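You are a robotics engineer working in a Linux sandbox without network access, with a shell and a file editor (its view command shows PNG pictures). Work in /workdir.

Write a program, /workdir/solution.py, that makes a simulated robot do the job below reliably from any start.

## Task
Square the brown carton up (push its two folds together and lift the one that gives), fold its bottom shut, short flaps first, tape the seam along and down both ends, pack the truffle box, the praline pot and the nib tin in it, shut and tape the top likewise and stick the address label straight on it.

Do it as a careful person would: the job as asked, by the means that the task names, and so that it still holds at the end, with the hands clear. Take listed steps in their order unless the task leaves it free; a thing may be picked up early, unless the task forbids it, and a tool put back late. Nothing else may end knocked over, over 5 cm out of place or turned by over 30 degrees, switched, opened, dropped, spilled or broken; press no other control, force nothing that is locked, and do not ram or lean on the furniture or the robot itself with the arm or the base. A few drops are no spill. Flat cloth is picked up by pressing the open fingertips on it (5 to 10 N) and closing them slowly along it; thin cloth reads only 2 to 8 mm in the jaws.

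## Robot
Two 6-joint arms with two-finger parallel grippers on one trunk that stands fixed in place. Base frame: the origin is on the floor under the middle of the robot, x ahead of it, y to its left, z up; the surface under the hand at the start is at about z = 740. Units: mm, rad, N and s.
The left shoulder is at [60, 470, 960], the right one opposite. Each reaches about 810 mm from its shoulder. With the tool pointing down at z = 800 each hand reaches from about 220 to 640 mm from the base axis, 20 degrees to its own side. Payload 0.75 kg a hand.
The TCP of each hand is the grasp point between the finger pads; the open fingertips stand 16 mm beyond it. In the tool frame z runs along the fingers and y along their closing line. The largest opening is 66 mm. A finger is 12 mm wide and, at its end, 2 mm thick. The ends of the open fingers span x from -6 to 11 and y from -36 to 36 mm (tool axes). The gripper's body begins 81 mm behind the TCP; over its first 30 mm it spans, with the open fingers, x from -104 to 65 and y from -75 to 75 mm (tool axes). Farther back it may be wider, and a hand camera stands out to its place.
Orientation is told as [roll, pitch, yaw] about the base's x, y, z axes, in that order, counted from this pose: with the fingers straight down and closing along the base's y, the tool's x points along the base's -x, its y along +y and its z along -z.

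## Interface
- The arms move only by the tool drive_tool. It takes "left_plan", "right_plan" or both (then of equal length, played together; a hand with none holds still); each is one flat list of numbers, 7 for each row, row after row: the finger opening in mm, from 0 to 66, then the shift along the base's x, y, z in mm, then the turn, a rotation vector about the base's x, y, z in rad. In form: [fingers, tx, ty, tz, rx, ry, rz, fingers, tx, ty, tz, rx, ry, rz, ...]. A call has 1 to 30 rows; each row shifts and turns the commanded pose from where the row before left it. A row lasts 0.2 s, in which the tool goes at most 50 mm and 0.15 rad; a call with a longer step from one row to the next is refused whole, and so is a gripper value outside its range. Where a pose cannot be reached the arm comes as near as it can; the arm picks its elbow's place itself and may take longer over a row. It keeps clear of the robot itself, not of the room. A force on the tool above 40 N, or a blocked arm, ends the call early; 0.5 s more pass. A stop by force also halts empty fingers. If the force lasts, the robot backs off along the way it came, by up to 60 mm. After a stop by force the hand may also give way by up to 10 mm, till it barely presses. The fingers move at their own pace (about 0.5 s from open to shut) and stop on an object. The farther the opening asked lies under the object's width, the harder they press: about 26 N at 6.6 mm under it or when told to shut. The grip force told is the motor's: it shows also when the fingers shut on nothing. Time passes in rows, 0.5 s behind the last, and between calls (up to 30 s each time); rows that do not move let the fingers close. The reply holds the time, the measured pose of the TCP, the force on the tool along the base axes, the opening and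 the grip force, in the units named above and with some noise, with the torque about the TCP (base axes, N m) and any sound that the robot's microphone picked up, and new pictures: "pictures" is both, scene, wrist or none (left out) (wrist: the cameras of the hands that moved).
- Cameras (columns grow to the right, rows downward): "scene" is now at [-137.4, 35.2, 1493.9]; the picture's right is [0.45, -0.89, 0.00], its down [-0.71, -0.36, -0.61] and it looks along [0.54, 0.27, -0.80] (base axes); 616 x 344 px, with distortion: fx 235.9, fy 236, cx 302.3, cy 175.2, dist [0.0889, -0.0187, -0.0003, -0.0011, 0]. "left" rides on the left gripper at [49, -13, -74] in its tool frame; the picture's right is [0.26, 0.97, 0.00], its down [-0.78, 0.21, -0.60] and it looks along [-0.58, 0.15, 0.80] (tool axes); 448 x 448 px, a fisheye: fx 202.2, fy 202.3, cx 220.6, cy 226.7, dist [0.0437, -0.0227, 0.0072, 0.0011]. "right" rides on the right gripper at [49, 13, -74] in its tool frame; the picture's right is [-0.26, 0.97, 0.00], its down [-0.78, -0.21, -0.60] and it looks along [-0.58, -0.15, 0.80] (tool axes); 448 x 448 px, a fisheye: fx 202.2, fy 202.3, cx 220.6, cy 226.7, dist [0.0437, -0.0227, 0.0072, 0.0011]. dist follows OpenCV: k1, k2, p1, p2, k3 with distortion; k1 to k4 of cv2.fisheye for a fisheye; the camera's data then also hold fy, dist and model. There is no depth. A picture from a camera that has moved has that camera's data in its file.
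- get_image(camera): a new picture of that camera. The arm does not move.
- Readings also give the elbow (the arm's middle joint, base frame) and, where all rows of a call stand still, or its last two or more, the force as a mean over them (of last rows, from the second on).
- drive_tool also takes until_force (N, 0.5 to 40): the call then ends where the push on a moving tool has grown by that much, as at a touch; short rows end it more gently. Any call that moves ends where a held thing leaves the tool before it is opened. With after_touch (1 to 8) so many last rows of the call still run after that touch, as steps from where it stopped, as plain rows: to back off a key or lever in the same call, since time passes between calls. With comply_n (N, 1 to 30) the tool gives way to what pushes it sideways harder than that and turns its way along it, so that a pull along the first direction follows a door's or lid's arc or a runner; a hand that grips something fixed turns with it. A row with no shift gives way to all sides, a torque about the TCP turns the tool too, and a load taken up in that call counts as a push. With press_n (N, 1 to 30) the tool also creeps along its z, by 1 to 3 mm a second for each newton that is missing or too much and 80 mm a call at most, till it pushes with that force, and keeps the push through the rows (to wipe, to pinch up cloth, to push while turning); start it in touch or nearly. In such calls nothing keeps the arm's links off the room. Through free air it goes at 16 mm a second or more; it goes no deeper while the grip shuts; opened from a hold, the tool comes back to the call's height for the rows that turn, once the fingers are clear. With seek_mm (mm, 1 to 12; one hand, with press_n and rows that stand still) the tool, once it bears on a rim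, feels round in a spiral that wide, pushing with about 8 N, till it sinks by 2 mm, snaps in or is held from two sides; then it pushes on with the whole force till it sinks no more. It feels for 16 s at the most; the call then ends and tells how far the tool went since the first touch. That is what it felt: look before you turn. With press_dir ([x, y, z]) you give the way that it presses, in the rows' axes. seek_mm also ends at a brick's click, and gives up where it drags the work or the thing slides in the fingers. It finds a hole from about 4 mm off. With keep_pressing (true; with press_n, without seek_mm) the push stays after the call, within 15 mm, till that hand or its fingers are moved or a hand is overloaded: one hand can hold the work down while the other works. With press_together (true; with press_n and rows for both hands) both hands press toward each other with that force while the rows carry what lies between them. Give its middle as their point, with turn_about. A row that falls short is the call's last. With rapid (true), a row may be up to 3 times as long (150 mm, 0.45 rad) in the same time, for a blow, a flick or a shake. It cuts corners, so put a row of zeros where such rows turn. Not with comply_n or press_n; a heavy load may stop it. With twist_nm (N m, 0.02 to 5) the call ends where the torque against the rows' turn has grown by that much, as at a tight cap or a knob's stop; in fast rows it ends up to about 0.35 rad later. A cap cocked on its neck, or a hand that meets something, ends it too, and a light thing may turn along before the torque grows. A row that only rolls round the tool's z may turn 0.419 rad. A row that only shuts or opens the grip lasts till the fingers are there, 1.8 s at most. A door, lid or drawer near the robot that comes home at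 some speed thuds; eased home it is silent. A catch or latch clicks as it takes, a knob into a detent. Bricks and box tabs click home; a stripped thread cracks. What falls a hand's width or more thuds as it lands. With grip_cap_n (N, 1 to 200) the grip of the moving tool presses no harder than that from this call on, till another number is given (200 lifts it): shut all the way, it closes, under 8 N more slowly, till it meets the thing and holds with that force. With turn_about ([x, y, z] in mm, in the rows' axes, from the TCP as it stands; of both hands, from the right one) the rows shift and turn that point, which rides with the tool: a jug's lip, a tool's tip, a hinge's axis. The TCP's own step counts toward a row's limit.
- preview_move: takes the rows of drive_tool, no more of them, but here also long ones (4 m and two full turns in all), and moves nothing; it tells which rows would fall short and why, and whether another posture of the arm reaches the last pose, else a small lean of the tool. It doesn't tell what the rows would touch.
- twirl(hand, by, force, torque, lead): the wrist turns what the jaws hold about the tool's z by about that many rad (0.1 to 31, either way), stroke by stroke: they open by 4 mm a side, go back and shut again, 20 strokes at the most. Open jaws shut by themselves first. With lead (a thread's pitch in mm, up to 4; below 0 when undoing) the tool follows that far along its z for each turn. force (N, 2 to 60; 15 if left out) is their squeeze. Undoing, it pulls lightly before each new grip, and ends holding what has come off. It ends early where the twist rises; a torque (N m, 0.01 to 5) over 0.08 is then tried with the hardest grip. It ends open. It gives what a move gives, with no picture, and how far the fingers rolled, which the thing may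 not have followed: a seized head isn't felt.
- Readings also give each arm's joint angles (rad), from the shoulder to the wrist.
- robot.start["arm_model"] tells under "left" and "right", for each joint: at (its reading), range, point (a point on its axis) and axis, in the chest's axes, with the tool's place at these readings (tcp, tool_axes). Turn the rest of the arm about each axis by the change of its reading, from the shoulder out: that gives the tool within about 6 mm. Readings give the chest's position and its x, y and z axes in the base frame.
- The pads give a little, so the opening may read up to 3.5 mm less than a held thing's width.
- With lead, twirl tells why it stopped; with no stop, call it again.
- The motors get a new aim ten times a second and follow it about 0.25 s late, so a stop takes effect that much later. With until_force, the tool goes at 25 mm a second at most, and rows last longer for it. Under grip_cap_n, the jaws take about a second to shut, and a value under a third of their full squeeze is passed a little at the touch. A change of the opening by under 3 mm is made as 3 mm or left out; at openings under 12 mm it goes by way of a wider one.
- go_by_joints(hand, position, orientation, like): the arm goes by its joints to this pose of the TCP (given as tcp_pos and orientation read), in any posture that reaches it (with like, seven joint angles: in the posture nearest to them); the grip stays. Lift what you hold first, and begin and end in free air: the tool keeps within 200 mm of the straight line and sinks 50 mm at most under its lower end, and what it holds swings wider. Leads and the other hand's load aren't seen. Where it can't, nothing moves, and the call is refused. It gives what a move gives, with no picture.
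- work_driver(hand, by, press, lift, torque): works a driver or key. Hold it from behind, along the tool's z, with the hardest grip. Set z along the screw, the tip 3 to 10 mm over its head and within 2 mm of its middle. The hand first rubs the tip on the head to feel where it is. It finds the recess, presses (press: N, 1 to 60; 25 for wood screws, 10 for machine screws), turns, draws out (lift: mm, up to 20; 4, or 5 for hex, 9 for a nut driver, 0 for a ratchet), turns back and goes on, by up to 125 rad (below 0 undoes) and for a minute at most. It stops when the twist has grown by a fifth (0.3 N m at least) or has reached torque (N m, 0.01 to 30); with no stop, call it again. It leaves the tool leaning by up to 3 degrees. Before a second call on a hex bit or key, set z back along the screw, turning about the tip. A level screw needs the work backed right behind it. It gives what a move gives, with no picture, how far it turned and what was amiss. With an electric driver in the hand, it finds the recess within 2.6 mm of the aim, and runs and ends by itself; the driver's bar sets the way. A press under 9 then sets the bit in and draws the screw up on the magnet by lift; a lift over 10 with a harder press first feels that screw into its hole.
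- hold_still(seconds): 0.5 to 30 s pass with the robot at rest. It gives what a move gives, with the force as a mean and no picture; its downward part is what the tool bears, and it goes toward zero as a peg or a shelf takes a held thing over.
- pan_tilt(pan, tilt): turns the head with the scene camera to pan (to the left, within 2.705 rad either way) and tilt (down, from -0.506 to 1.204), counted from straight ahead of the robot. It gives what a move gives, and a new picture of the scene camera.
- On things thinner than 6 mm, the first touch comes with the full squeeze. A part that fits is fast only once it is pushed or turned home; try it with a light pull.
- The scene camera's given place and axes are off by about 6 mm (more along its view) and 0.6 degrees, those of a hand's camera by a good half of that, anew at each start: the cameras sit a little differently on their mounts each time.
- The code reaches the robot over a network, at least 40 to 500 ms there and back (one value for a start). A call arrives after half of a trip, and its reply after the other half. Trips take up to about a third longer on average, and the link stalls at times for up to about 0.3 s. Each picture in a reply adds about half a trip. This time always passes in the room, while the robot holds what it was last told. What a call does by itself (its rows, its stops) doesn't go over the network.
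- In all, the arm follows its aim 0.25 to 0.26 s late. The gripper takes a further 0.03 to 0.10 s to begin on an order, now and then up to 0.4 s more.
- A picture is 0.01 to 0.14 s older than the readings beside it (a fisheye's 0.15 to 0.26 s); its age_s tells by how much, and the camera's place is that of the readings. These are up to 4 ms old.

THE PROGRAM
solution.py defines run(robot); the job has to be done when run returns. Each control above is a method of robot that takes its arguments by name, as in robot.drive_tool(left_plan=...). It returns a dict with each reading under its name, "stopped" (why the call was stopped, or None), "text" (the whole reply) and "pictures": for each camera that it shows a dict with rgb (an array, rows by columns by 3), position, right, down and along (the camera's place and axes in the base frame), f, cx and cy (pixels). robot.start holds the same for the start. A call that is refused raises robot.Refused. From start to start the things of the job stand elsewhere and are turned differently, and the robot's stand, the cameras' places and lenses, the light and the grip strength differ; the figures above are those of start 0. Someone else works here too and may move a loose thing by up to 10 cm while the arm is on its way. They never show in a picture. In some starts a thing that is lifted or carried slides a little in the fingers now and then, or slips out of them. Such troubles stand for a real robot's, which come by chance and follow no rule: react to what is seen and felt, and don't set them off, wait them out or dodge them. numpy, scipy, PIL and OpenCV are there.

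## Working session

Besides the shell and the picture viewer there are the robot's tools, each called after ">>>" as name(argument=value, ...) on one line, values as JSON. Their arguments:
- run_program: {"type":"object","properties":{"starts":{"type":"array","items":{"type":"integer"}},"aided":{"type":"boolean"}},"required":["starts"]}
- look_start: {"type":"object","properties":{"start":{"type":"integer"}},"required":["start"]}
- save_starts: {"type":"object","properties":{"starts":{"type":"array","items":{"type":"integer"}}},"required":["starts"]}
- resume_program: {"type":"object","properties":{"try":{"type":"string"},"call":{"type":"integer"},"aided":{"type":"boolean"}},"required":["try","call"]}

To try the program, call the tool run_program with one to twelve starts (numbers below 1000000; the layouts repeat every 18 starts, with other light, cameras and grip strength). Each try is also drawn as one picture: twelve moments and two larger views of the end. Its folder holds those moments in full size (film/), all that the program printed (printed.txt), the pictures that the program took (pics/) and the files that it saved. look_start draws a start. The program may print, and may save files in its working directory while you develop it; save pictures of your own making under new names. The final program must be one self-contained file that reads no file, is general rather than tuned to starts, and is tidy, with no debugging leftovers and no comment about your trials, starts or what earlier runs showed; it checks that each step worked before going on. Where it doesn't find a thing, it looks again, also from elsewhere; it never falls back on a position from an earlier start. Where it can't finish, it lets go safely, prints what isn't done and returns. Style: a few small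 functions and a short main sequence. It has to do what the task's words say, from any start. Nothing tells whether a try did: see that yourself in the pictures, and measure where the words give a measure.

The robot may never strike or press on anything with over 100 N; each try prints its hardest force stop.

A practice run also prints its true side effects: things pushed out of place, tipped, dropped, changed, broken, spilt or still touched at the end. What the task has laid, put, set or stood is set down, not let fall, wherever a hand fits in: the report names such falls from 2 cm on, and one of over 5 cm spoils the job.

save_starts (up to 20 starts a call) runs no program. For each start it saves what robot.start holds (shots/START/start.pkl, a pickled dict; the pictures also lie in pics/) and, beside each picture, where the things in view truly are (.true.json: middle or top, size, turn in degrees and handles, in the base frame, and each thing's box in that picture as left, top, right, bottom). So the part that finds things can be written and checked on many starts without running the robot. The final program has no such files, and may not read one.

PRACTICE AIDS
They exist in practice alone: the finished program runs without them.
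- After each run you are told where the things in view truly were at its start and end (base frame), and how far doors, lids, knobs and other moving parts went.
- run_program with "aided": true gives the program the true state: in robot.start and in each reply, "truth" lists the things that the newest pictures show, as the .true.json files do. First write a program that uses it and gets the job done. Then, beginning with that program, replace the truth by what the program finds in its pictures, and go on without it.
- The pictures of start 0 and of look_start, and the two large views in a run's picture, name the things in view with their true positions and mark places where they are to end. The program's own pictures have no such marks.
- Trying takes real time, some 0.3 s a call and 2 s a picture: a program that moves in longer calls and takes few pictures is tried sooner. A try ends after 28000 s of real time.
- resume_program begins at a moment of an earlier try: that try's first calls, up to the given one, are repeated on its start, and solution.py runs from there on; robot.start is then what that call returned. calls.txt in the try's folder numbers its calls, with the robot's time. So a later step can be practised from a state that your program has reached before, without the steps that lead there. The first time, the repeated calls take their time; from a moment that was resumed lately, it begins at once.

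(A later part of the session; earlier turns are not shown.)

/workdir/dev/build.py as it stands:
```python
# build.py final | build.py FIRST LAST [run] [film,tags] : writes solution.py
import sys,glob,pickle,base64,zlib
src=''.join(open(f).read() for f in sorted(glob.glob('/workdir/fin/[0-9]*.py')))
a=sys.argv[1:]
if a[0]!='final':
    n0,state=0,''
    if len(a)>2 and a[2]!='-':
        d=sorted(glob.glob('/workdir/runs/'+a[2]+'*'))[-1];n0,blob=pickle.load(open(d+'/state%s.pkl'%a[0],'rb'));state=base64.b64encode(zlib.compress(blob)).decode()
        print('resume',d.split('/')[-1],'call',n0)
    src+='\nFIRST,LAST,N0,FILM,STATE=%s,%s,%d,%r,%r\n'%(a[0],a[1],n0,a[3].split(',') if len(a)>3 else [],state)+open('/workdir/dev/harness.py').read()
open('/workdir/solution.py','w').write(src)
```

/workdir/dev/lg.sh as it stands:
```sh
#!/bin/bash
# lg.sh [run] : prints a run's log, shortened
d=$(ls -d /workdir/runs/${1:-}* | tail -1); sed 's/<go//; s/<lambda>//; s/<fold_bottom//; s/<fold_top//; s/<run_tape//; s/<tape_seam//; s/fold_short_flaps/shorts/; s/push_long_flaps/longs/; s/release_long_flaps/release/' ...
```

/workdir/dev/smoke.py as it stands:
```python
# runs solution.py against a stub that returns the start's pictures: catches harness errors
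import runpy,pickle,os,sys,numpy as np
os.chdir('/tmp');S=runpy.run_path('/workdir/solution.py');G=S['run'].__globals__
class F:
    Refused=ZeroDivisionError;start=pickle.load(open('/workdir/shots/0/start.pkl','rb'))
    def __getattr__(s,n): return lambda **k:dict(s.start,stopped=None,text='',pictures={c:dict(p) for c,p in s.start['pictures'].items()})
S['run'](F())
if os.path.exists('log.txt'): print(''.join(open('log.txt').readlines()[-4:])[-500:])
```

```bash
cd /workdir; cat fin/5_setup.py fin/9_main.py fin/8_label.py fin/7_pack.py
```

```text
# ---------------------------------------------------------------- getting to know the scene and the arms

def survey(cell):
    cell.robot.pan_tilt(pan=0.0, tilt=0.95)
    for arm in cell.arms:
        arm.park()
    cell.find(cell.carton)


def viewpoints(arm, carton, random):
    """Poses from which the hand's camera sees the flat carton, with the wrist in all kinds of postures."""
    corners, aims = np.vstack(carton.solids()), []
    while len(aims) < 9:
        p = carton.pose[0] + random.uniform((-220, -200, 130), (150, 200, 270)) - Y * 60 * HANDS[arm.hand]
        aim = Aim(p, lean(*random.uniform((-180, 0, -180), (180, 85, 180))), 66)
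        rays, roll = unit((corners - p) @ aim.R - vec(49, 0, -74)), abs(inverse(arm.hand, p, aim.R)[3])
        in_view = (rays @ vec(-0.58, -0.15 * HANDS[arm.hand], 0.8) > 0.5) & (rays[:, 0] > -0.4)
        if (in_view.mean() > 0.6 and np.digitize(roll, (0.8, 1.8)) == len(aims) % 3 and arm.ease(aim) > 20
                and p[0] < 640 and (p - aim.R[:, 2] * HAND)[0] > 200 and arm.points(aim)[:, 2].min() > 870):
            aims.append(aim)
    return sorted(aims, key=lambda aim: inverse(arm.hand, aim.p, aim.R)[3])


def calibrate(cell):
    """The flat carton serves as the pattern from which the cameras' mounts and the joints' offsets are learned."""
    carton, views = cell.carton, []
    for calibration in cell.calibrations.values():
        calibration[:] = 0
    cell.track(carton)
    for arm in cell.arms:
        for aim in viewpoints(arm, carton, cell.random):
            arm.travel(aim, floor=880)
            cell.wait(0.5)
            views.append(cell.look(arm.hand))
        arm.park()
    views.append(cell.look("scene"))
    unknowns = [(calibration, np.zeros(17), CAMERA_SPREAD if camera == "scene" else ARM_SPREAD)
                for camera, calibration in cell.calibrations.items()]
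    shares = adjust(views, carton, unknowns + [(carton.place, carton.place.copy(), carton.spread)], (30, 20, 10, 5, 3, 2, 2))
    require(shares.min() > 0.6, "the pictures of the carton do not agree")
    cell.edge = views[-1].table_edge()
    for thing in cell.others:
        cell.find(thing)


# ---------------------------------------------------------------- squaring the carton up and standing it on end

def left_fold(place):
    return vec(*place[:2], TABLE + 4) + level(place[2]) * (110 + 75 * np.cos(rad(place[3])))


def right_fold(fold, yaw, corner):
    return fold - level(yaw) * (220 + 150 * np.cos(rad(corner))) + Z * 150 * np.sin(rad(corner))


def opening_room(cell, place):
    """The room that the hands have beside the folds of the flat carton at a place."""
    fold, along, yaw = left_fold(place), level(place[2]), place[2]
    return min(cell.left.ease(tips(fold + along * 14 - Z * 4, lean(yaw + 180, 2)), cell.others),
               cell.right.ease(tips(right_fold(fold, yaw, 0) - along * 12 + Z * 4, lean(yaw, 26)), cell.others))


def drag_into_place(cell):
    """Slides the flat carton under the fingertips to where both hands have room at its folds. It only turns while it slides."""
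    right, carton = cell.right, cell.carton
    target = max(grid(range(380, 431, 10), range(-230, -149, 10), (86, 90, 94, 98), [2]),
                 key=lambda place: min(opening_room(cell, place), 25) - norm((place[:3] - (405, -170, 90)) * (1, 0.5, 3)) / 15)
    for tolerance in (14, 18, 24, 30):
        cell.track(carton)
        if norm((carton.place - target)[:3] * (1, 1, 3)) < tolerance and opening_room(cell, carton.place) > 3:
            return

        def on(place, height, force=0):
            return tips(vec(*place[:2], TABLE + 11 + height), lean(place[2] - 90, 5), 66, -Z * force)

        right.travel(on(carton.place, 50), floor=880)
        if cell.track(carton) > 8:
            continue
        right.move(on(carton.place, 6), step=12)
        right.move(on(carton.place, 0, 12), step=2, trim=0)
        strokes = np.linspace(carton.place, target, 3 + 2 * round(abs(target - carton.place)[2] / 7))
        strokes[1::2, :2] -= 20 * (len(strokes) > 3)
        right.move([on(place, 0, 12) for place in strokes[1:]], step=8, swing=0.04, trim=0)
        right.move([on(target, 2), on(target, 60)], step=10)
        carton.place[:3] = target[:3]
        right.park()
    raise Trouble("the flat carton does not slide into place")


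def square_up(cell):
    """The left fingers stop the one fold while the right ones push and lift the other, on to the creases' end."""
    left, right, carton = cell.left, cell.right, cell.carton
    if carton.place[3] > 80:
        return
    if carton.place[3] < 8:
        drag_into_place(cell)
    fold, yaw, opened = left_fold(carton.place), carton.place[2], carton.place[3] - 2
    along = level(yaw)

    def stop(gap, height, tilt=2, force=0):
        return tips(fold + along * gap + Z * height, lean(yaw + 180, max(tilt, opened - 44)), 66, -Z * force)

    def lift(corner, bite, height):
        return tips(right_fold(fold, yaw, max(corner, opened)) + along * bite + Z * height, lean(yaw, 26), 66)

    left.travel(stop(15, 90), floor=880)
    right.travel(lift(0, -12, 80), floor=880)
    require(cell.track(carton) < 6, "the carton has moved")
    cell.both(stop(14, 12), lift(0, -12, 14), step=12)
    cell.both(stop(13, 2), lift(0, -12, 4), step=4)
    left.move(stop(13, -4, force=12), step=2, trim=0)
    right.move(lift(0, 26, 4), step=5, trim=0)
    right.move([lift(corner, 30 - corner / 5, -3) for corner in (8, 16, 25, 42)], step=6, trim=0)
    for share, corner, tilt in ((0, 44, 2), (0.3, 52, 7), (0.55, 60, 14), (0.75, 75, 32), (0.95, 90, 45), (1, 102, 50)):
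        shift = share * (fold[1] + 115)
        cell.both(stop(8 - shift, 3, tilt), lift(corner, 18 - corner / 7 - shift, -2), step=6, trim=0)
    carton.place[:], carton.spread[3] = (*(fold - along * (shift + 95))[:2], yaw, 101), 10
    cell.track(carton)
    require(carton.place[3] > 80, "the carton has not opened")
    fold, yaw = left_fold(carton.place), carton.place[2]
    left.move([stop(35, 15, 48), stop(70, 100, 35), stop(110, 190, 25)], trim=0)
    left.park()
    right.move([lift(corner, 4, 0) for corner in (115, 125, 135, 139)], step=8, trim=0)
    cell.wait(8)
    right.move([lift(corner, 4, 5) for corner in (130, 115, 100, 85, 75)] + [lift(75, -40, 45)], step=8, trim=0)
    carton.place[:] = *(fold - along * 110)[:2], yaw, 90
    cell.track(carton)
    require(abs(carton.place[3] - 90) < 10, "the carton has not stayed square")


WORK_PLACE = vec(391, -161, 127.5, 90)  # only close to here can both hands reach all over the upturned carton


def stand_on_end(cell):
    """Pinches the long wall that lies on top, or the same wall of a carton that has swung round, and stands the carton bottom up."""
    right, carton = cell.right, cell.carton

    def at(back, height, pitch):
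        pivot, out, _ = carton.flap("near", 0, LOWER)
        return Aim(pivot + out * back + Z * height, turn(np.cross(out, Z) * rad(pitch)) @ frame(-out, -Z))

    def over(place, height):
        far = level(place[2] - 90)
        return Aim(vec(*place[:2], TABLE + 177 + height) + far * 77, frame(-Z, -far))

    if not carton.standing:
        square_up(cell)
        come_to(cell, lambda: {right: at(100, 110, 30)._replace(opening=60)})
        right.move(at(104, 24, 14), step=20)
        right.move([at(50, 14, 5), at(5, 0, 0)], step=10)
        way = [at(5, 80, 15), at(-25, 130, 50), over(WORK_PLACE, 40)]
    elif abs(carton.place[2] - WORK_PLACE[2]) > 10:
        come_to(cell, lambda: {right: over(carton.place, 98)._replace(opening=44)})
        right.move(over(carton.place, 0), step=10)
        way = [over(carton.place, 20), over(WORK_PLACE, 20)]
    else:
        return
    right.grip(0)
    require(1 < right.width < 8, "the carton's wall is not between the fingers")
    right.holding = carton
    right.move(way, swing=0.08, trim=0)
    right.move(over(WORK_PLACE, 15), step=10)
    right.move(over(WORK_PLACE, 0), step=4, trim=0)
    right.holding = None
    carton.place[:], carton.standing = WORK_PLACE, True
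    right.grip(40)
    right.park(floor=carton.rim)
    cell.track(carton)


# ---------------------------------------------------------------- the job

STEPS = [("finding the carton", survey), ("calibrating the arms", calibrate), ("squaring the carton up", square_up),
         ("standing it bottom up", stand_on_end), ("folding the bottom", fold_bottom), ("taping the bottom", tape_seam),
         ("turning it over", turn_over), ("packing the truffle box", pack_next), ("packing the praline pot", pack_next),
         ("packing the nib tin", pack_next), ("folding the top", fold_top), ("taping the top", tape_seam),
         ("sticking the label on", stick_label)]


def manages(cell, action, *arguments, **options):
    with suppress(Trouble, cell.robot.Refused):
        action(*arguments, **options)
        return True
    return False


def stand_back(cell):
    """Takes the free hands out of the way and puts back what is held. Returns whether both hands are empty."""
    for arm in sorted(cell.arms[::-1], key=lambda arm: arm.holding is not None):
        loaded = isinstance(arm.holding, Held) and arm.width > 15
        arm.error[:3] = (arm.pose.p - arm.goal.p) * (loaded or not arm.push.any())
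        if loaded and not any(manages(cell, put_back, cell, arm.holding, cell.carton.rim + 40 * tries, checked=False) or not arm.holding
                              for tries in range(3)):
            return False
        arm.holding, arm.push_point = None, 0 * Z
        manages(cell, arm.move, arm.pose._replace(opening=min(66, arm.width + 30), push=NO_PUSH), trim=0, grip_cap_n=200)
        manages(cell, arm.park, floor=cell.carton.rim)
    return True


def take_stock(cell):
    """Measures the carton afresh, whatever its corners and its flaps have done."""
    carton, view = cell.carton, cell.look("scene")
    options = [(fit(view, carton) + 0.1, carton)]
    lying = [(corner, 0, 0, 0) for corner in range(2, 103, 20)]
    standing = [(90, 0, 0, 0), (90, 70, 0, 0), (90, 88, 52, 0), (90, 88, 52, 52), (90, 90, 90, 90)]
    for corner, short, near, far in standing if carton.standing else lying:
        guess = deepcopy(carton)
        guess.place[3], guess.spread[3] = corner, 10 * (corner > 2)
        for wall, angle in zip(WALLS, (short, short, near, far)):
            guess.fold([wall], angle)
        options.append((search(view, guess, around(carton.place), carton.yaws), guess))
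    cell.carton = max(options, key=lambda option: option[0])[1]


def attempt(cell, name, step):
    for tries in range(4):
        try:
            if tries:
                take_stock(cell)
            step(cell)
            return True
        except (Trouble, cell.robot.Refused) as trouble:
            print(f"Trouble with {name}: {trouble}.")
            if not stand_back(cell):
                break
    return False


def run(robot):
    cell = Cell(robot)
    for number, (name, step) in enumerate(STEPS):
        if not attempt(cell, name, step):
            print("Not done: " + ", ".join(name for name, _ in STEPS[number:]) + ".")
            return
# ---------------------------------------------------------------- the label

def label_pinch(point, yaw, tilt, skew, opening=None):
    """The fingers lie above and below a label that points towards `yaw`, and come from `skew` degrees aside."""
    return Aim(point, yawed(yaw) @ turn(Y * rad(90 - tilt)) @ lean(skew, 90, 90), opening)


def laying(carton, skew, along, up, tilt):
    return label_pinch(carton.top(along, 30, up), carton.place[2] + 180, tilt, skew)


def take_label(cell):
    """Pinches the label where it overhangs its feeder and draws it off. Returns the skew of the pinch."""
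    left, label, carton = cell.left, cell.label, cell.carton

    def pinch(skew, back, up=0, away=0):
        point = label.at(vec(-55 - away, 0, 77 + up) - level(skew) * back)
        return label_pinch(point, label.place[2], 72, skew, 24 * (away == 0))

    def room(skew):
        aims = [pinch(skew, 0), pinch(skew, 50), pinch(skew, 0, 50, 90)]
        return min(10, *[left.ease(aim, [carton]) for aim in aims],
                   *[left.ease(laying(carton, skew, *stop)) for stop in ((50, 80, 72), (55, 13, 64), (110, 40, 64))])

    cell.track(label)
    skew = max(sorted(range(-45, 31, 5), key=abs), key=room)
    left.travel(pinch(skew, 50, 25), floor=880)
    require(cell.track(label, "left") < 15, "the label has moved")
    left.move(pinch(skew, 26), step=10)
    left.move(pinch(skew, 0), step=5)
    left.grip(0, grip_cap_n=200)
    left.move([pinch(skew, 0, up, away) for up, away in ((4, 15), (12, 45), (50, 90))], step=5, trim=0)
    left.shift(Z * 60, step=10)
    require(cell.look("scene").shows("white", label.at(label.patches["white"])) < 0.5, "the label is still on its feeder")
    cell.label_taken = True
    return skew


def lay_label(cell):
    """The left hand lowers the label till its drooping end lies on the far long flap; the right one presses it on."""
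    left, right, carton = cell.left, cell.right, cell.carton

    def press(along, up, force=0):
        return tips(carton.top(along, 30, up), lean(carton.place[2], 28), 44, -Z * force)

    skew = take_label(cell)
    cell.track(carton)
    left.travel(laying(carton, skew, 60, 125, 72), floor=975)
    come_to(cell, lambda: {right: press(-80, 70)})
    left.move(laying(carton, skew, 44, 80, 72))
    for stop in ((44, 62, 72), (46, 48, 72), (52, 32, 70), (55, 20, 66), (55, 13, 64)):
        left.move(laying(carton, skew, *stop), step=5)
    for along in (-44, -15, 15, 45):
        right.move(press(along, 14), step=8)
        right.move(press(along, 4, 7), step=3, hold=3, trim=0)
        right.move(press(along, 16), step=4, hold=0, trim=0)
        if along == -15:
            left.grip(10)
            left.move([laying(carton, skew, *stop) for stop in ((70, 18, 64), (100, 30, 64))], step=4, trim=0)
            left.shift(Z * 60)
            left.park(floor=900)
    right.park(floor=900)




def stick_label(cell):
    carton, stuck = cell.carton, address_label(100)
    if not cell.label_taken:
        lay_label(cell)
    cell.track(carton)
    stuck.place[:] = *carton.top(0, 30)[:2], carton.place[2]
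    require(fit(cell.look("scene"), stuck) > 0.4, "the label does not lie flat on the carton")
    require(abs(stuck.place[2] - carton.place[2]) < 6, "the label is not straight")
# ---------------------------------------------------------------- packing

# Where each thing goes, counted from the carton's middle, and how the right hand holds it to clear the flaps.
Slot = namedtuple("Slot", "along far heading tilt ahead top")
SLOTS = {"truffle box": Slot(-20, 0, -90, 28, 28, "red"), "praline pot": Slot(33, 32, -90, 22, 0, "gold"),
         "nib tin": Slot(33, -32, 80, 22, 0, "steel")}


def best_grasp(arm, good, place, obstacles, tilts, aheads):
    """The roomiest grasp near the top of a thing, and its room. `ahead` counts from the middle, the way the fingers are tipped."""
    options = []
    for tilt, ahead, azimuth in grid(tilts, aheads, range(0, 360, 20 if good.round else 180)):
        grip = level(azimuth) * ahead + Z * (good.size[2] - (10 if good.round else 4))
        grasp = Held(arm, good, grip, lean(azimuth, tilt), min(66, 2 * good.size[1] + 13))
        room = min(30, grasp.ease(place, obstacles), grasp.ease(place, (), [90]))
        options.append((min(room, 15) + room / 4 - abs(ahead) / 9 - abs(tilt - 20) / 20, grasp, room))
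    return max(options, key=lambda option: option[0])[1:]


def packing_grasp(cell, good, place, obstacles):
    slot = SLOTS[good.name]
    return best_grasp(cell.right, good, place, obstacles, [slot.tilt], [slot.ahead])


def free_room(cell, good, place, obstacles):
    outline = good.bulk[-1] * FLAT @ yawed(place[2]).T + vec(*place[:2], TABLE)
    outline = np.vstack([outline * share + np.roll(outline, 4, 0) * (1 - share) for share in (0.25, 0.5, 0.75, 1)])
    return min(outline[:, 0].min() - cell.edge + 15, *[distance(thing, outline) for thing in obstacles])


def handover_place(cell, held, obstacles):
    """A free place where the left hand can leave a thing and the right hand can take it."""
    good, options = held.thing, [(-np.inf, None)]
    for place in grid(range(310, 560, 20), range(-20, 140, 20), [0] if good.round else range(0, 180, 15)):
        room = free_room(cell, good, place, obstacles) + 5
        room = min(room, packing_grasp(cell, good, place, obstacles)[1]) if room > 12 else 0
        for turned in place + grid([0], [0], range(0, 360, 30 if good.round else 180)) if room > 5 else ():
            options.append((min(room, held.ease(turned, obstacles, (0, 95))) - norm((turned - good.place)[:2]) / 100, turned))
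    room, place = max(options, key=lambda option: option[0])
    require(room > 0, f"there is no room to hand the {good.name} over")
    return place


def lift_clear(cell, held, obstacles):
    """Lifts a thing up and away from its neighbours."""
    good = held.thing
    away = max(np.vstack([0 * Z, ring(0 * Z, 20)]), key=lambda shift: min(15, free_room(cell, good, good.place + shift, obstacles)))
    held.arm.move([held.over(good.place, 8), held.over(good.place + away, 25), held.over(good.place + away, 90)], step=10)
    check_hold(cell, held)


def pack_next(cell):
    """The left hand brings a thing within the reach of the right one, which stands it in the carton."""
    left, right, carton, good = cell.left, cell.right, cell.carton, cell.goods[0]
    obstacles = [thing for thing in (carton, *cell.others) if thing is not good]

    def left_grasp():
        return best_grasp(left, good, good.place, obstacles, range(0, 49, 12), [0] if good.round else (0, -22, 22, -45, 45))[0]

    def right_grasp():
        grasp, room = packing_grasp(cell, good, good.place, obstacles)
        require(room > 0, f"the {good.name} is out of the right hand's reach")
        return grasp

    for thing in (carton, *cell.goods):
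        cell.track(thing)
    if packing_grasp(cell, good, good.place, obstacles)[1] < 12:
        held = pick_up(cell, good, left_grasp, 890, 12)
        place = handover_place(cell, held, obstacles)
        lift_clear(cell, held, obstacles)
        set_down(cell, held, place, 830, hover=95)
        left.park(floor=890)
        cell.track(good)
    held = pick_up(cell, good, right_grasp, carton.rim, 12)
    lift_clear(cell, held, obstacles)
    cell.track(carton)
    slot = SLOTS[good.name]
    place = vec(*carton.top(slot.along, slot.far)[:2], carton.place[2] + slot.heading - heading(held.R[:, 2]))
    set_down(cell, held, place, carton.rim - 5, hover=195, height=8)
    tops = good.at(grid((-20, 0, 20), (-20, 0, 20), [good.size[2] + 8]))[:, None] + ring(0 * Z, 14)
    require(cell.look("right").shows(slot.top, tops).max() > 0.5, f"the {good.name} does not stand in the carton")
    right.park(floor=carton.rim)
    cell.goods.remove(good)
```

```bash
cd /workdir; cat fin/6_close.py
```

```text
# ---------------------------------------------------------------- folding the flaps

LONG_FLAP = {"left": "far", "right": "near"}


def on_flap(carton, wall, radius, angle, gap, tilt, opening, skew=0, aside=0, force=0):
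    """Fingertips on the outside of a flap that is folded by `angle`, `radius` from its crease."""
    pivot, span, normal = carton.flap(wall, angle)
    point = pivot + span * radius + normal * gap + carton.wall(wall)[2] * aside
    return tips(point, lean(heading(-carton.wall(wall)[1]) + skew, tilt), opening, -normal * force)


def on_long_flap(carton, hand, angle, gap=6, aside=25):
    force = 4 * min(1, angle / 22) * (gap <= 6)
    return on_flap(carton, LONG_FLAP[hand], 66 - angle / 8, angle, gap, 50, 0, 45 - 5 * HANDS[hand], aside, force)


def fold_short_flaps(cell):
    """Both hands push at once, with the fingertips square enough to the flaps to keep the carton from giving way sideways."""
    carton = cell.carton

    def at(radius, angle, gap, tilt=47):
        return {arm: on_flap(carton, arm.hand, radius, angle, gap, tilt, 60) for arm in cell.arms}

    come_to(cell, lambda: at(65, 0, 28, 67))
    cell.move(at(60, 0, 15, 67))
    for radius, angle, tilt in ((60, 10, 67), (59, 30, 57), (56, 50, 47), (50, 70, 47), (45, 93, 47)):
        cell.move(at(radius, angle, 7, tilt), step=6, swing=0.07, hold=1)
    cell.wait(2)
    for angle, gap in ((65, 10), (35, 14), (30, 35)):
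        cell.move(at(55, angle, gap), step=10, hold=0, trim=0)
    carton.fold(HANDS, 54)


def crease(cell, wall):
    """Squeezes a short flap against its wall from above, so that it stays level when it is let go."""
    right, carton = cell.right, cell.carton

    def astride(opening, height, gap):
        pivot, _, out = carton.flap(wall, 0)
        return tips(pivot - out * (opening / 2 - 2 - gap) + Z * height, frame(-Z, out * -HANDS[wall]), opening)

    come_to(cell, lambda: {right: astride(58, 65, 10)})
    right.move(astride(58, 0, 10), step=6, hold=1)
    right.move(astride(58, -27, 10), step=5)
    right.move(astride(50, -27, 2), step=5)
    right.move(astride(22, -27, 0), step=4, hold=6, trim=0)
    require(right.width < 30, f"the {wall} short flap does not give way")
    cell.wait(4)
    right.move(astride(54, -27, 6), step=5, trim=0)
    right.move(astride(54, 70, 6), step=12, hold=0, trim=0)
    carton.fold([wall], 88)


def push_long_flaps(cell, arms, angles, aside=25):
    for angle in angles:
        cell.move({arm: on_long_flap(cell.carton, arm.hand, angle, aside=aside) for arm in arms}, step=5, hold=1, trim=0.4)


def release_long_flaps(cell, aside=25):
    carton = cell.carton
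    cell.wait(6)
    cell.move({arm: [on_long_flap(carton, arm.hand, angle, 10, aside) for angle in (70, 50, 35)] for arm in cell.arms}, step=10, trim=0)
    for arm in cell.arms:
        arm.park(floor=carton.rim)
    carton.fold(WALLS, 88)
    carton.fold(LONG_FLAP.values(), 52)
    cell.track(carton, flaps=LONG_FLAP.values())
    require(min(carton.flaps[wall, UPPER] for wall in WALLS) > 38, "a long flap has not folded")


def fold_long_flaps(cell):
    carton = cell.carton
    come_to(cell, lambda: {arm: on_long_flap(carton, arm.hand, 0, 28) for arm in cell.arms[::-1]})
    for gap in (18, 8):
        cell.move({arm: on_long_flap(carton, arm.hand, 0, gap) for arm in cell.arms}, step=6)
    push_long_flaps(cell, cell.arms, range(8, 90, 8))
    release_long_flaps(cell)


def fold_bottom(cell):
    if cell.carton.flaps["near", UPPER] < 25:
        stand_on_end(cell)
        centre(cell)
        fold_short_flaps(cell)
        cell.left.park(floor=cell.carton.rim)
        for wall in HANDS:
            crease(cell, wall)
    fold_long_flaps(cell)


def fold_top(cell):
    """The pots leave no room to crease the left short flap, so it is held down till the near long flap covers it."""
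    left, right, carton = cell.left, cell.right, cell.carton

    def on_left_flap(radius, angle, gap, force=0):
        return on_flap(carton, "left", radius, angle, gap, 44, 0, aside=-36, force=force)

    if carton.flaps["near", UPPER] > 25:
        return fold_long_flaps(cell)
    fold_short_flaps(cell)
    left.move(on_left_flap(60, 30, 45))
    crease(cell, "right")
    come_to(cell, lambda: {right: on_long_flap(carton, "right", 0, 28, 60)})
    right.move(on_long_flap(carton, "right", 0, 12, 60), step=8)
    left.move(on_left_flap(40, 50, 10), step=8, hold=1)
    for angle in (65, 80, 90):
        left.move(on_left_flap(40, angle, 6, (angle - 50) / 8), step=4, trim=0.4)
    left.move(on_left_flap(36, 98, 5, 12), step=3, trim=0)
    left.bear_down(20)
    push_long_flaps(cell, [right], range(8, 90, 8), 60)
    right.move(on_long_flap(carton, "right", 90, 4, 60)._replace(push=-Z * 10), trim=0)
    right.bear_down(17)
    left.shift(Z * 12 + level(carton.place[2]) * 25, push=NO_PUSH, step=6, hold=0, trim=0)
    left.shift(Z * 50 + level(carton.place[2]) * 60, step=12, hold=0)
    carton.fold(("left", "near"), 88)
    come_to(cell, lambda: {left: on_long_flap(carton, "left", 0, 28, 60)})
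    left.move(on_long_flap(carton, "left", 0, 10, 60), step=8)
    push_long_flaps(cell, [left], range(8, 90, 8), 60)
    release_long_flaps(cell, 60)


# ---------------------------------------------------------------- taping

def handle_grasp(pitch, skew=0):
    """The tool's axes in the gun's, with the fingers across the handle and pointing `pitch` degrees towards the nose."""
    return yawed(skew) @ frame(X * np.sin(rad(pitch)) - Z * np.cos(rad(pitch)), -Y)


def take_gun(cell):
    """Once lifted, the gun swings till its handle rests against the hand, and the camera sees the red hub of its roll."""
    right, lying = cell.right, cell.gun
    grasps = [Held(right, lying, GUN_GRIP, handle_grasp(pitch, skew), 50) for skew in (0, -4, 4, -8, 8) for pitch in (44, 37, 30)]
    gun = pick_up(cell, lying, lambda: max(grasps, key=lambda grasp: min(6, grasp.ease(lying.place, (), (0, 75)))), cell.carton.rim, 200)
    gun.R, gun.slack, gun.colour, gun.parts = handle_grasp(53), 0, "hub", [ring(GUN_ROLL + Z * 25.5, 37)]
    right.push_point = gun.in_tool(GUN_ROLL)
    right.shift(Z * 60, push=Z * 4, step=8, hold=3, trim=0)
    require(check_hold(cell, gun), "the tape gun does not sit in the hand as it should")
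    return gun


def hold_down(cell, along, far, skew, opening):
    """The left fingertips come down on the long flaps and keep them and the carton in place."""
    R = lean(cell.carton.place[2] + 180 + skew, 50)
    cell.left.move(tips(cell.carton.top(along, far, 38), R, opening), step=10, hold=1)
    cell.left.move([tips(cell.carton.top(along, far, up), R, push=-Z * force) for up, force in ((22, 2), (10, 5), (4, 9))], step=4, trim=0)


def run_tape(cell, gun):
    """Up the right wall, along the seam and down the left wall, steered by where the roller is seen to be."""
    left, right, carton = cell.left, cell.right, cell.carton
    t = level(carton.place[2])
    steady = copy(gun)

    def aim(along, up, rake):
        return steady.aim(GUN_ROLLER, carton.top(along, 0, up), frame(np.cross(Z, t), -t) @ yawed(-rake))

    def roll(*way, against=NO_PUSH, force=0, gain=0.8, step=5, swing=0.05, hold=2):
        pressing = {"press_n": force, "press_dir": against.tolist()} if force else {}
        right.move([aim(*stop) for stop in way], step=step, swing=swing, hold=hold, trim=0, **pressing)
        check_hold(cell, gun)
        error = gun.at(GUN_ROLLER) - carton.top(way[-1][0], 0, way[-1][1])
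        require(norm(error) < 45, "the tape gun has left its path")
        right.error[:3] = gain * (error - against * (against @ error))
        return way[-1][1] + error[2]

    right.travel(aim(-170, 25, 50), floor=carton.top()[2] + 60)
    require(check_hold(cell, gun), "the tape gun does not sit in the hand as it should")
    steady.slip = gun.slip.copy()
    roll((-164, 10, 50))
    roll((-149, -32, 52), step=15)
    roll((-132, -38, 52))
    roll((-128, -38, 52), against=t, force=4, hold=28)
    roll((-126, -12, 50), against=t, force=4, step=3)
    roll((-126, 14, 46), step=3, gain=1)
    roll((-104, 16, 0), swing=0.08)
    roll((-102, 13, 0), against=-Z, force=2, hold=24)
    for along, rake in ((-70, -8), (-30, -12)):
        roll((along, 12, rake), against=-Z, force=1.5)
    left.shift(Z * 45 + t * 30, push=NO_PUSH, step=8, hold=0, trim=0)
    hold_down(cell, 60, 58, -45, 0)
    for along in (20, 70, 96):
        roll((along, 12, -12), against=-Z, force=1.5)
    roll((98, 32, -12), gain=1)
    roll((118, 18, -52), swing=0.08)
    roll((130, 14, -52), (131, -2, -52))
    roll((126, -2, -52), against=-t, force=4, hold=14)
    for up in (-10, -18, -25, -31, -35):
        if roll((126, up, -52), against=-t, force=4, step=3) < -30:
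            break
    for along, rake in ((126, -42), (126, -34), (129, -26)):
        roll((along, -35, rake), against=t)
    for along, up in ((150, -30), (155, -25), (155, 40)):
        roll((along, up, -26), step=8, gain=1)
    right.travel(aim(-164, 100, 10), floor=carton.top()[2] + 110)
    left.shift(Z * 45, push=NO_PUSH, step=8, trim=0)
    left.park()


def is_taped(view, carton, spots):
    """Whether the (along, up) spots on the seam's line are warmer in colour than the card on both sides."""
    rgb = sample(view.rgb, view.project(np.array([[carton.top(along, far, up) for far in (0, -42, 42)] for along, up in spots])))
    warmth = np.log(rgb[..., 0] / rgb[..., 2])
    return (warmth[:, 0] - warmth[:, 1:].min(1) > 0.2).all()


def check_tape(cell):
    carton = cell.carton
    cell.track(carton, flaps=LONG_FLAP.values())
    require(min(carton.flaps[wall, UPPER] for wall in WALLS) > 68, "the long flaps have come open")
    carton.fold(WALLS, 90)
    require(is_taped(cell.look("scene"), carton, grid(range(-95, 96, 10), [0])), "the tape does not cover the seam")
    for arm in cell.arms:
        side = HANDS[arm.hand]
        arm.travel(Aim(carton.top(-190 * side, 0, 30), lean(carton.place[2] + 97 - 97 * side, 40), 66), floor=carton.top()[2] + 30)
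        taped = is_taped(cell.look(arm.hand), carton, grid([-114 * side], (-10, -20, -30)))
        arm.park()
        require(taped, f"the tape does not run down the {arm.hand} end")


def tape_seam(cell):
    left, carton = cell.left, cell.carton
    centre(cell)
    gun = take_gun(cell)
    come_to(cell, lambda: {left: tips(carton.top(8, 0, 60), lean(carton.place[2] + 180, 50), 66)})
    hold_down(cell, 8, 0, 0, 66)
    carton.fold(WALLS, 90)
    cell.track(carton)
    run_tape(cell, gun)
    aside = 0 if carton.flaps["far", LOWER] > 45 else -60  # out of the way till the carton has been turned over
    put_back(cell, gun, carton.top()[2] + 50, aside - cell.gun_aside)
    cell.gun_aside = aside
    check_tape(cell)


# ---------------------------------------------------------------- carrying the carton between both hands

def between_hands(cell, p, yaw, tilt=82, roll=0, gap=0, force=9):
    """The left fingertips are a pivot on one end wall; the right ones press on the other and can roll the carton round."""
    t = level(yaw)
    spin, pivot = turn(-t * rad(roll)), lean(yaw + 184, 77, -55)
    driver = spin @ lean(yaw, tilt if roll < 90 else 180 - tilt, 180)
    return {cell.left: tips(p + t * (114 + gap) - spin @ Z * 11, pivot, 0, -t * force),
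            cell.right: tips(p - t * (114 + gap + 6 * np.cos(rad(tilt))) - driver @ X * 2, driver, 50, t * force)}


def carry(cell, *stops, step=4, swing=0.03, trim=0, hold=1):
    poses = [between_hands(cell, *stop) for stop in stops]
    cell.move({arm: [pose[arm] for pose in poses] for arm in cell.arms}, step=step, swing=swing, trim=trim, hold=hold)


def clamp(cell, depth):
    """Presses on both end walls, `depth` under the top, and lifts the carton a little."""
    carton = cell.carton
    come_to(cell, lambda: between_hands(cell, carton.top(up=35 - depth), carton.place[2], gap=32, force=0))
    for gap, force in ((20, 0), (6, 0), (0, 0), (0, 4.5), (0, 9)):
        carry(cell, (carton.top(up=gap * 0.7 - depth), carton.place[2], 82, 0, gap, force), step=3 + gap / 4, trim=0.8 * (gap > 0), hold=2)
    carry(cell, (carton.top(up=15 - depth), carton.place[2]), hold=0)


def unclamp(cell, place, height, roll):
    end = vec(*place[:2], TABLE + height)
    carry(cell, (end + Z * 20, place[2], 82, roll), (end, place[2], 82, roll))
    for force in (4.5, 0):
        carry(cell, (end, place[2], 82, roll, 0, force), hold=2)
    carry(cell, (end + Z * 10, place[2], 80, roll, 20, 0), step=6, swing=0.08)
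    carry(cell, (end + Z * 150, place[2], 65, roll, 45, 0), step=20, swing=0.08)
    cell.carton.place[:] = place
    for arm in cell.arms:
        arm.park()


def centre(cell):
    """Brings the upturned carton back to its work place if it has wandered."""
    if cell.carton.flaps["far", LOWER] < 45 and norm((cell.carton.place - WORK_PLACE)[:3] * (1, 1, 3)) > 18:
        clamp(cell, 30)
        unclamp(cell, WORK_PLACE, 145, 0)
        cell.track(cell.carton)


def turn_over(cell):
    carton, high = cell.carton, vec(390, -155, 895)
    if carton.flaps["far", LOWER] > 45:
        return
    centre(cell)
    clamp(cell, 75)
    carry(cell, (high, 122, 90))
    carry(cell, *[(high, 122, 90, roll) for roll in range(20, 181, 20)], swing=0.12)
    for wall in WALLS:
        carton.flaps[wall, LOWER][0], carton.flaps[wall, UPPER][0] = 90, 0
    unclamp(cell, vec(390, -168, 125, 90), 76, 180)
    cell.track(carton)
```

```bash
cd /workdir; cat dev/sum.sh; bash dev/lg.sh 080_start15 | head -120; cat runs/080_start15/printed.txt | tail
```

```text
#!/bin/bash
# sum.sh run : troubles, moved things, tape legs and label per start
for d in /workdir/runs/$1*; do echo "-- $(basename $d) $(grep -c . $d/log.txt) $(tail -1 $d/log.txt)"; grep -E "^Trouble|^Not done|abort" $d/printed.txt | cut -c1-130
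awk '/^== step/{s=$3} /fit .* err/{x=$0; sub(/.*err \[ */,"",x); split(x,a,/[] ]+/); if (a[1]*a[1]+a[2]*a[2]>225) {sub(/^ */,""); print "  off s" s, $0}} />> /&&!/rip|snap|row 4 .right hand.: the held/{print "  s" s, substr($0,1,110)} /held/&&!/roller/{q=$2; gsub(/[][]/,"",q); if (q+0<60) print "  s" s, $0}' $d/log.txt | cut -c1-120
grep "   tape [lr]" $d/log.txt | awk '{gsub(/[][]/,"",$3); n=split($3,a,","); k=0; for(i=1;i<=n;i++){if(a[i]>20)k=i; else break}; printf " %s%d", substr($2,1,1), k*5} END{print ""}'; grep "fit s address label" $d/log.txt | tail -1; done
== step 5 taping the bottom call 165 cpu 0
166 travel<come_to L[403,118,1094] e[76,99,-3] F[0,-1,3] w0.0 
167 travel<come_to L[318,-3,905] e[4,6,-7] F[-2,6,2] w0.0 
168 travel<come_to R[498,-270,917] e[-6,2,-2] F[-9,-1,2] w49.7 
  169 fit s carton [410,-140,126,90] q 97 err [ 1.1  1.   0.9 -0.7] z864
170 carry<clamp L[323,-19,890] e[3,0,0] F[-2,6,3] w0.0 R[497,-263,895] e[-2,-1,-3] F[1,0,2] w49.7 | bbf=52 fbf=52 lbf=87 lw=90 rbf=88 [409,-140,125,90
171 carry<clamp L[328,-33,880] e[-1,-3,-1] F[-2,6,3] w0.0 R[490,-250,887] e[0,0,-1] F[9,0,-3] w49.7 | bbf=52 fbf=52 lbf=87 lw=90 rbf=88 [409,-140,125,
172 carry<clamp L[331,-36,877] e[-2,-1,1] F[0,6,2] w0.0 R[486,-245,882] e[0,0,-2] F[11,0,-5] w49.7 | bbf=52 fbf=52 lbf=87 lw=90 rbf=88 [409,-140,125,9
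173 carry<clamp L[332,-36,877] e[0,0,1] F[-6,11,3] w0.0 R[486,-244,882] e[-1,2,-2] F[10,-7,-4] w50.0 | bbf=52 fbf=52 lbf=88 lw=90 rbf=88 [408,-139,125
174 carry<clamp L[334,-35,877] e[1,1,1] F[-11,16,4] w0.0 R[486,-244,883] e[-1,1,-2] F[18,-12,-4] w50.0 | bbf=52 fbf=52 lbf=88 lw=91 rbf=88 [409,-139,1
175 carry<clamp L[336,-34,889] e[3,1,-3] F[-7,5,-8] w0.0 R[486,-244,900] e[0,2,1] F[20,-10,-3] w50.0 | bbf=52 fbf=52 lbf=88 lw=91 rbf=88 [411,-139,125
176 carry<unclamp L[317,-54,877] e[6,5,0] F[-12,20,4] w0.0 R[470,-262,887] e[-1,3,2] F[2,-13,4] w50.0 | bbf=52 fbf=52 lbf=89 lw=92 rbf=89 [393,-158,12
177 carry<unclamp L[316,-55,877] e[5,4,0] F[-7,12,1] w0.0 R[470,-263,884] e[-1,2,-1] F[-1,-6,2] w50.0 | bbf=52 fbf=52 lbf=89 lw=92 rbf=89 [392,-159,12
178 carry<unclamp L[311,-59,878] e[-1,0,0] F[-1,4,0] w0.0 R[471,-263,884] e[0,2,-1] F[-9,0,2] w49.7 | bbf=52 fbf=52 lbf=88 lw=90 rbf=88 [389,-160,127,
179 carry<unclamp L[300,-44,889] e[1,-1,2] F[2,-6,-6] w0.0 R[481,-279,892] e[-2,2,-4] F[-5,1,0] w49.7 | bbf=52 fbf=52 lbf=88 lw=90 rbf=88 [389,-160,12
180 carry<unclamp L[284,-24,1035] e[0,-1,7] F[0,-2,-4] w0.0 R[497,-300,1040] e[-1,1,0] F[1,0,-3] w49.7 | bbf=52 fbf=52 lbf=88 lw=90 rbf=88 [389,-160,1
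181 travel<park L[374,405,1063] e[36,-27,7] F[0,-1,-4] w0.0 
182 travel<park L[352,415,1063] e[32,-15,3] F[0,-1,-4] w0.0 
183 travel<park R[319,-430,1069] e[-1,0,9] F[4,0,3] w49.7 
  184 fit s carton [390,-160,127,89] q 98 err [ 1.2  0.9  0.3 -1.2] z864
185 travel<pick_up R[419,-536,841] e[-1,0,1] F[-1,1,2] w49.7 
  186 fit r tape gun [458,-513,11] q 60 err [3.6 3.1 1.3] z769
187 pick_up<take_gun R[424,-538,811] e[3,0,1] F[0,2,4] w49.7 
  188 fit r tape gun [458,-513,12] q 62 err [3.7 3.2 1.5] z769
189 pick_up<take_gun R[423,-539,794] e[2,-1,1] F[0,0,3] w49.7 
190 pick_up<take_gun R[418,-538,762] e[-3,0,-3] F[0,1,4] w49.7 
191 pick_up<take_gun R[419,-538,762] e[-2,0,-3] F[-3,0,2] w21.9 
192 take_gun R[424,-537,831] e[3,0,6] F[4,-3,-11] w21.9 
      held [100] slip [0,-5,2,0,0,-3] roller [-427,50,-85] vs truth [3,-4,-1]
194 travel<come_to L[379,-144,991] e[1,-1,7] F[-4,7,0] w65.9 
  195 fit s carton [390,-159,127,90] q 97 err [ 1.2  1.5  0.4 -0.7] z864
196 hold_down L[378,-143,965] e[0,0,3] F[0,-2,2] w65.9 
197 hold_down L[377,-142,929] e[-2,1,1] F[2,-5,16] w65.9 
  198 fit s carton [391,-159,127,90] q 101 err [ 2.3  1.9  0.1 -0.4] z864
199 travel R[593,-434,1088] e[3,3,16] F[-8,3,-4] w21.9 
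200 travel R[597,-411,1047] e[1,8,17] F[-4,2,-2] w21.9 
      held [100] slip [0,-5,1,1,0,-2] roller [-163,-19,46] vs truth [-2,-2,-2]
202 roll R[592,-413,1023] e[0,1,8] F[6,-2,-3] w21.9 
      held [100] slip [0,-4,1,1,0,-2] roller [-161,-9,22] vs truth [-1,-2,-2]
204 roll R[582,-409,961] e[-3,-4,-7] F[0,-1,-2] w21.9 
      held [100] slip [0,-4,1,1,0,-2] roller [-149,-2,-36] vs truth [-2,-2,-3]
206 roll R[570,-399,955] e[-4,-7,-6] F[11,-2,-8] w21.9 
      held [100] slip [0,-4,1,1,0,-2] roller [-133,1,-39] vs truth [-2,-1,-2]
   >> heard: rip
208 roll R[563,-395,958] e[-9,-6,-3] F[13,-7,-7] w21.9 
      held [100] slip [0,-4,1,1,0,-2] roller [-128,0,-41] vs truth [-1,-2,-1]
   >> heard: rip
210 roll R[557,-390,995] e[-12,-5,2] F[13,-7,-6] w21.9 
      held [100] slip [-1,-4,3,1,0,-2] roller [-128,1,-17] vs truth [-2,-1,-2]
   >> heard: rip
212 roll R[548,-366,1034] e[-16,13,4] F[2,0,-9] w21.9 
      held [100] slip [-1,-5,3,1,0,-2] roller [-106,-2,17] vs truth [-2,-1,-2]
214 roll R[477,-279,1105] e[-9,-3,0] F[8,1,-1] w21.9 
215 roll R[470,-272,1111] e[-9,-7,-1] F[6,1,-4] w21.9 
      held [100] slip [0,-5,2,1,0,-2] roller [-108,8,14] vs truth [-1,-1,0]
217 roll R[471,-263,1108] e[-7,0,-1] F[5,1,5] w21.9 
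      held [100] slip [0,-5,1,2,0,-2] roller [-101,-3,12] vs truth [-3,-2,-1]
   >> heard: rip
219 roll R[439,-221,1111] e[-4,-4,0] F[6,4,0] w21.9 
      held [100] slip [0,-5,1,1,0,-2] roller [-76,-1,12] vs truth [-3,-2,0]
   >> heard: rip
221 roll R[407,-178,1110] e[-4,-2,-1] F[-2,-5,4] w21.9 
      held [100] slip [0,-6,2,1,0,-2] roller [-44,-1,12] vs truth [-5,0,1]
223 run_tape L[361,-119,971] e[1,0,-2] F[6,-12,-1] w65.9 
224 hold_down L[403,-62,961] e[0,1,-2] F[-8,8,-1] w0.0 
225 hold_down L[406,-59,929] e[3,5,1] F[0,0,17] w0.0 
   >> heard: rip, rip
226 roll R[371,-129,1109] e[-10,6,-2] F[-1,-4,6] w21.9 
      held [100] slip [0,-7,2,1,0,-2] roller [17,0,12] vs truth [-4,-1,0]
   >> heard: rip, rip
228 roll R[341,-88,1109] e[-10,8,-2] F[-1,-5,4] w21.9 
      held [100] slip [0,-8,2,2,0,-1] roller [69,2,12] vs truth [-3,-1,1]
   >> heard: rip
230 roll R[325,-65,1109] e[-10,10,-2] F[0,-5,5] w21.9 
      held [100] slip [0,-8,2,2,0,-1] roller [97,1,12] vs truth [-3,-1,1]
232 roll R[319,-62,1113] e[-15,12,-17] F[-2,-5,-6] w21.9 
      held [100] slip [0,-8,2,2,0,-1] roller [108,11,16] vs truth [-2,0,1]
234 roll R[255,45,1073] e[1,11,0] F[0,-11,-6] w21.9 
235 roll R[252,48,1073] e[1,12,2] F[0,-11,-6] w21.9 
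      held [100] slip [0,-8,2,1,0,-1] roller [119,-4,28] vs truth [-2,1,2]
237 roll R[243,57,1046] e[0,9,-5] F[0,1,-2] w21.9 
      held [100] slip [0,-8,2,1,0,-1] roller [130,-3,2] vs truth [-3,0,3]
239 roll R[244,40,1039] e[-2,-3,-12] F[-2,16,-4] w22.1 
      held [100] slip [0,-8,0,0,0,-2] roller [124,2,-14] vs truth [-4,-1,2]
   >> heard: rip
241 roll R[246,40,1037] e[-1,-4,-6] F[-2,13,-3] w22.1 
      held [100] slip [0,-8,-1,0,0,-1] roller [124,1,-17] vs truth [-3,1,2]
   >> heard: rip
243 roll R[248,38,1027] e[1,-5,-7] F[-3,14,-4] w22.4 
      held [100] slip [0,-9,-2,0,0,-2] roller [124,2,-29] vs truth [-4,-1,3]
245 roll R[251,37,1026] e[4,-6,-2] F[-3,16,-5] w22.7 
      held [100] slip [0,-9,-3,0,0,-1] roller [123,0,-32] vs truth [-5,0,3]
247 roll R[271,13,1054] e[9,-9,17] F[-2,15,-4] w23.2 
      held [100] slip [0,-9,-4,0,0,-1] roller [122,-3,-25] vs truth [-6,0,2]
   >> heard: snap
249 roll R[285,-7,1064] e[9,-11,16] F[-1,14,-1] w23.2 
      held [100] slip [0,-9,-4,0,0,-1] roller [122,-1,-25] vs truth [-6,0,1]
251 roll R[298,-25,1073] e[9,-12,16] F[-1,11,5] w23.2 
      held [100] slip [1,-9,-4,0,0,-1] roller [126,0,-23] vs truth [-5,0,0]
253 roll R[290,-12,1066] e[14,-16,4] F[-2,-5,4] w21.9 
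      held [100] slip [1,-10,0,1,0,-1] roller [125,-1,-24] vs truth [-3,1,1]
255 roll R[285,1,1060] e[12,-7,-7] F[1,-9,1] w21.9 
      held [100] slip [0,-9,2,2,0,-1] roller [125,-1,-25] vs truth [-3,0,1]
257 roll R[258,27,1117] e[-15,19,-15] F[-2,-9,-9] w21.9 
      held [100] slip [0,-9,2,2,0,-1] roller [170,7,29] vs truth [-2,1,1]
259 travel R[503,-309,1213] e[-10,18,-5] F[-1,0,-1] w21.9 
260 travel R[525,-319,1184] e[-9,19,-3] F[0,0,-1] w21.9 
261 run_tape L[404,-62,969] e[0,1,-5] F[1,-1,-4] w0.0 
262 travel<park L[317,432,1067] e[-3,2,7] F[4,0,2] w0.0 
263 travel<set_down R[450,-591,1011] e[1,5,2] F[5,-4,-5] w21.9 
264 travel<set_down R[421,-595,834] e[-1,2,-10] F[-4,2,-1] w21.9 
      held [100] slip [0,-7,2,0,0,-2] roller [-479,91,-84] vs truth [2,-5,0]
266 set_down<put_back R[422,-596,780] e[0,2,-6] F[-4,3,1] w21.9 
267 set_down<put_back R[423,-599,772] e[2,-2,1] F[-3,2,2] w21.9 
268 set_down<put_back R[421,-599,763] e[0,-1,-1] F[0,1,5] w21.9 
269 set_down<put_back R[420,-600,761] e[-1,-2,-3] F[0,1,3] w49.7 
270 set_down<put_back R[419,-600,844] e[-2,-2,0] F[1,0,-4] w49.7 
  271 fit s carton [389,-157,127,91] q 97 err [1.1 1.5 0.3 1.6] z864 flaps [89,81] fbf=90 rbf=90
    tape scene [80,71,69,69,69,72,71,75,76,73,75,77,78,76,75]
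273 travel<check_tape L[272,-6,943] e[-2,0,-1] F[-2,6,0] w65.6 
```

View /workdir/runs/080_start15/film.png

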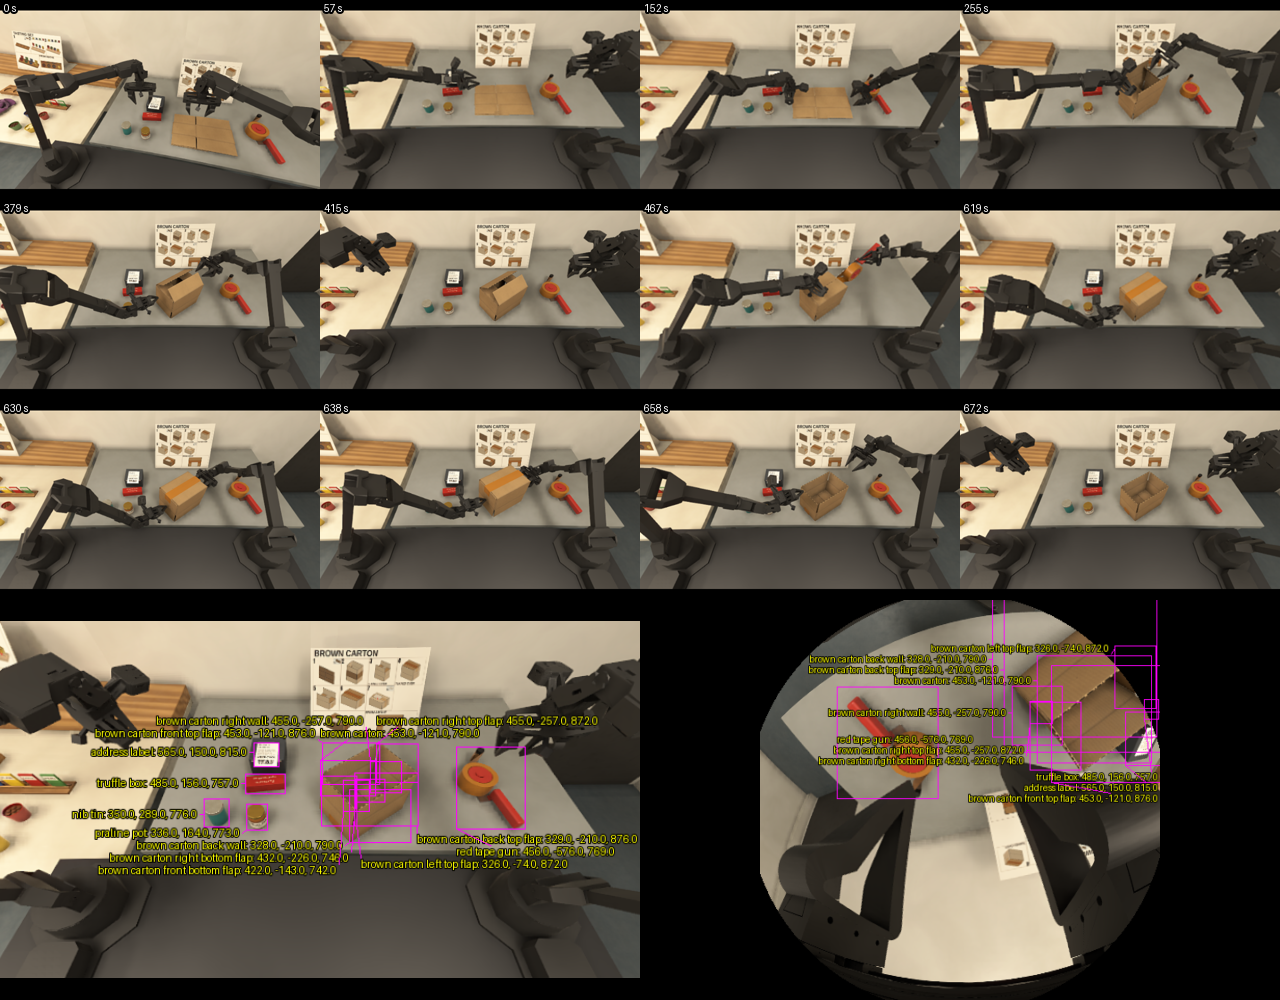

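```bash
cd /workdir; python3 dev/build.py 0 12 - && python3 dev/smoke.py | tail -3; cat /tmp/d.sh; bash /tmp/d.sh 2>&1 | tail -30
```

```text
216 travel<park L[297,175,1094] e[-23,-255,34] F[1,0,0] w66.0 
== end call 216 cpu 67

cd /workdir; (timeout 280 python3 dev/dry2.py 0 2 5 9 > /tmp/a & OFF=1 timeout 280 python3 dev/dry2.py 1 4 11 15 >/tmp/b; wait); cat /tmp/a /tmp/b | sed -E 's/[LR]jump=[-0-9]*\([a-z_:0-9]*\)//g' | cut -c1-330
0   Rq5=7(set_down:239)  Lq5=7(fold_short_flaps:28)  skew 5 
2   Rq5=7(set_down:239)  Lq5=7(fold_short_flaps:28)  skew 5 
5   Rq5=7(set_down:239)  Lq5=7(fold_short_flaps:28)  skew -20 
9  Rlim=8(pick_up:210q4)  Rq5=7(set_down:239)  Lq5=7(fold_short_flaps:28)  skew 5 
1 Llim=3(square_up:116q2) Lreach=6(square_up:116)   Rq5=6(set_down:239)  Lq5=4(fold_short_flaps:28)  skew 10 
4   Rq5=-1(set_down:239)  Lq5=4(fold_short_flaps:28)  skew -45 Lcarton=1(take_label:30) 
11    Lq5=7(fold_short_flaps:28)  skew 5 
15   Llabel=6(pick_up:210) Rq5=5(set_down:239)  Lq5=7(fold_short_flaps:28)  skew 5 
```

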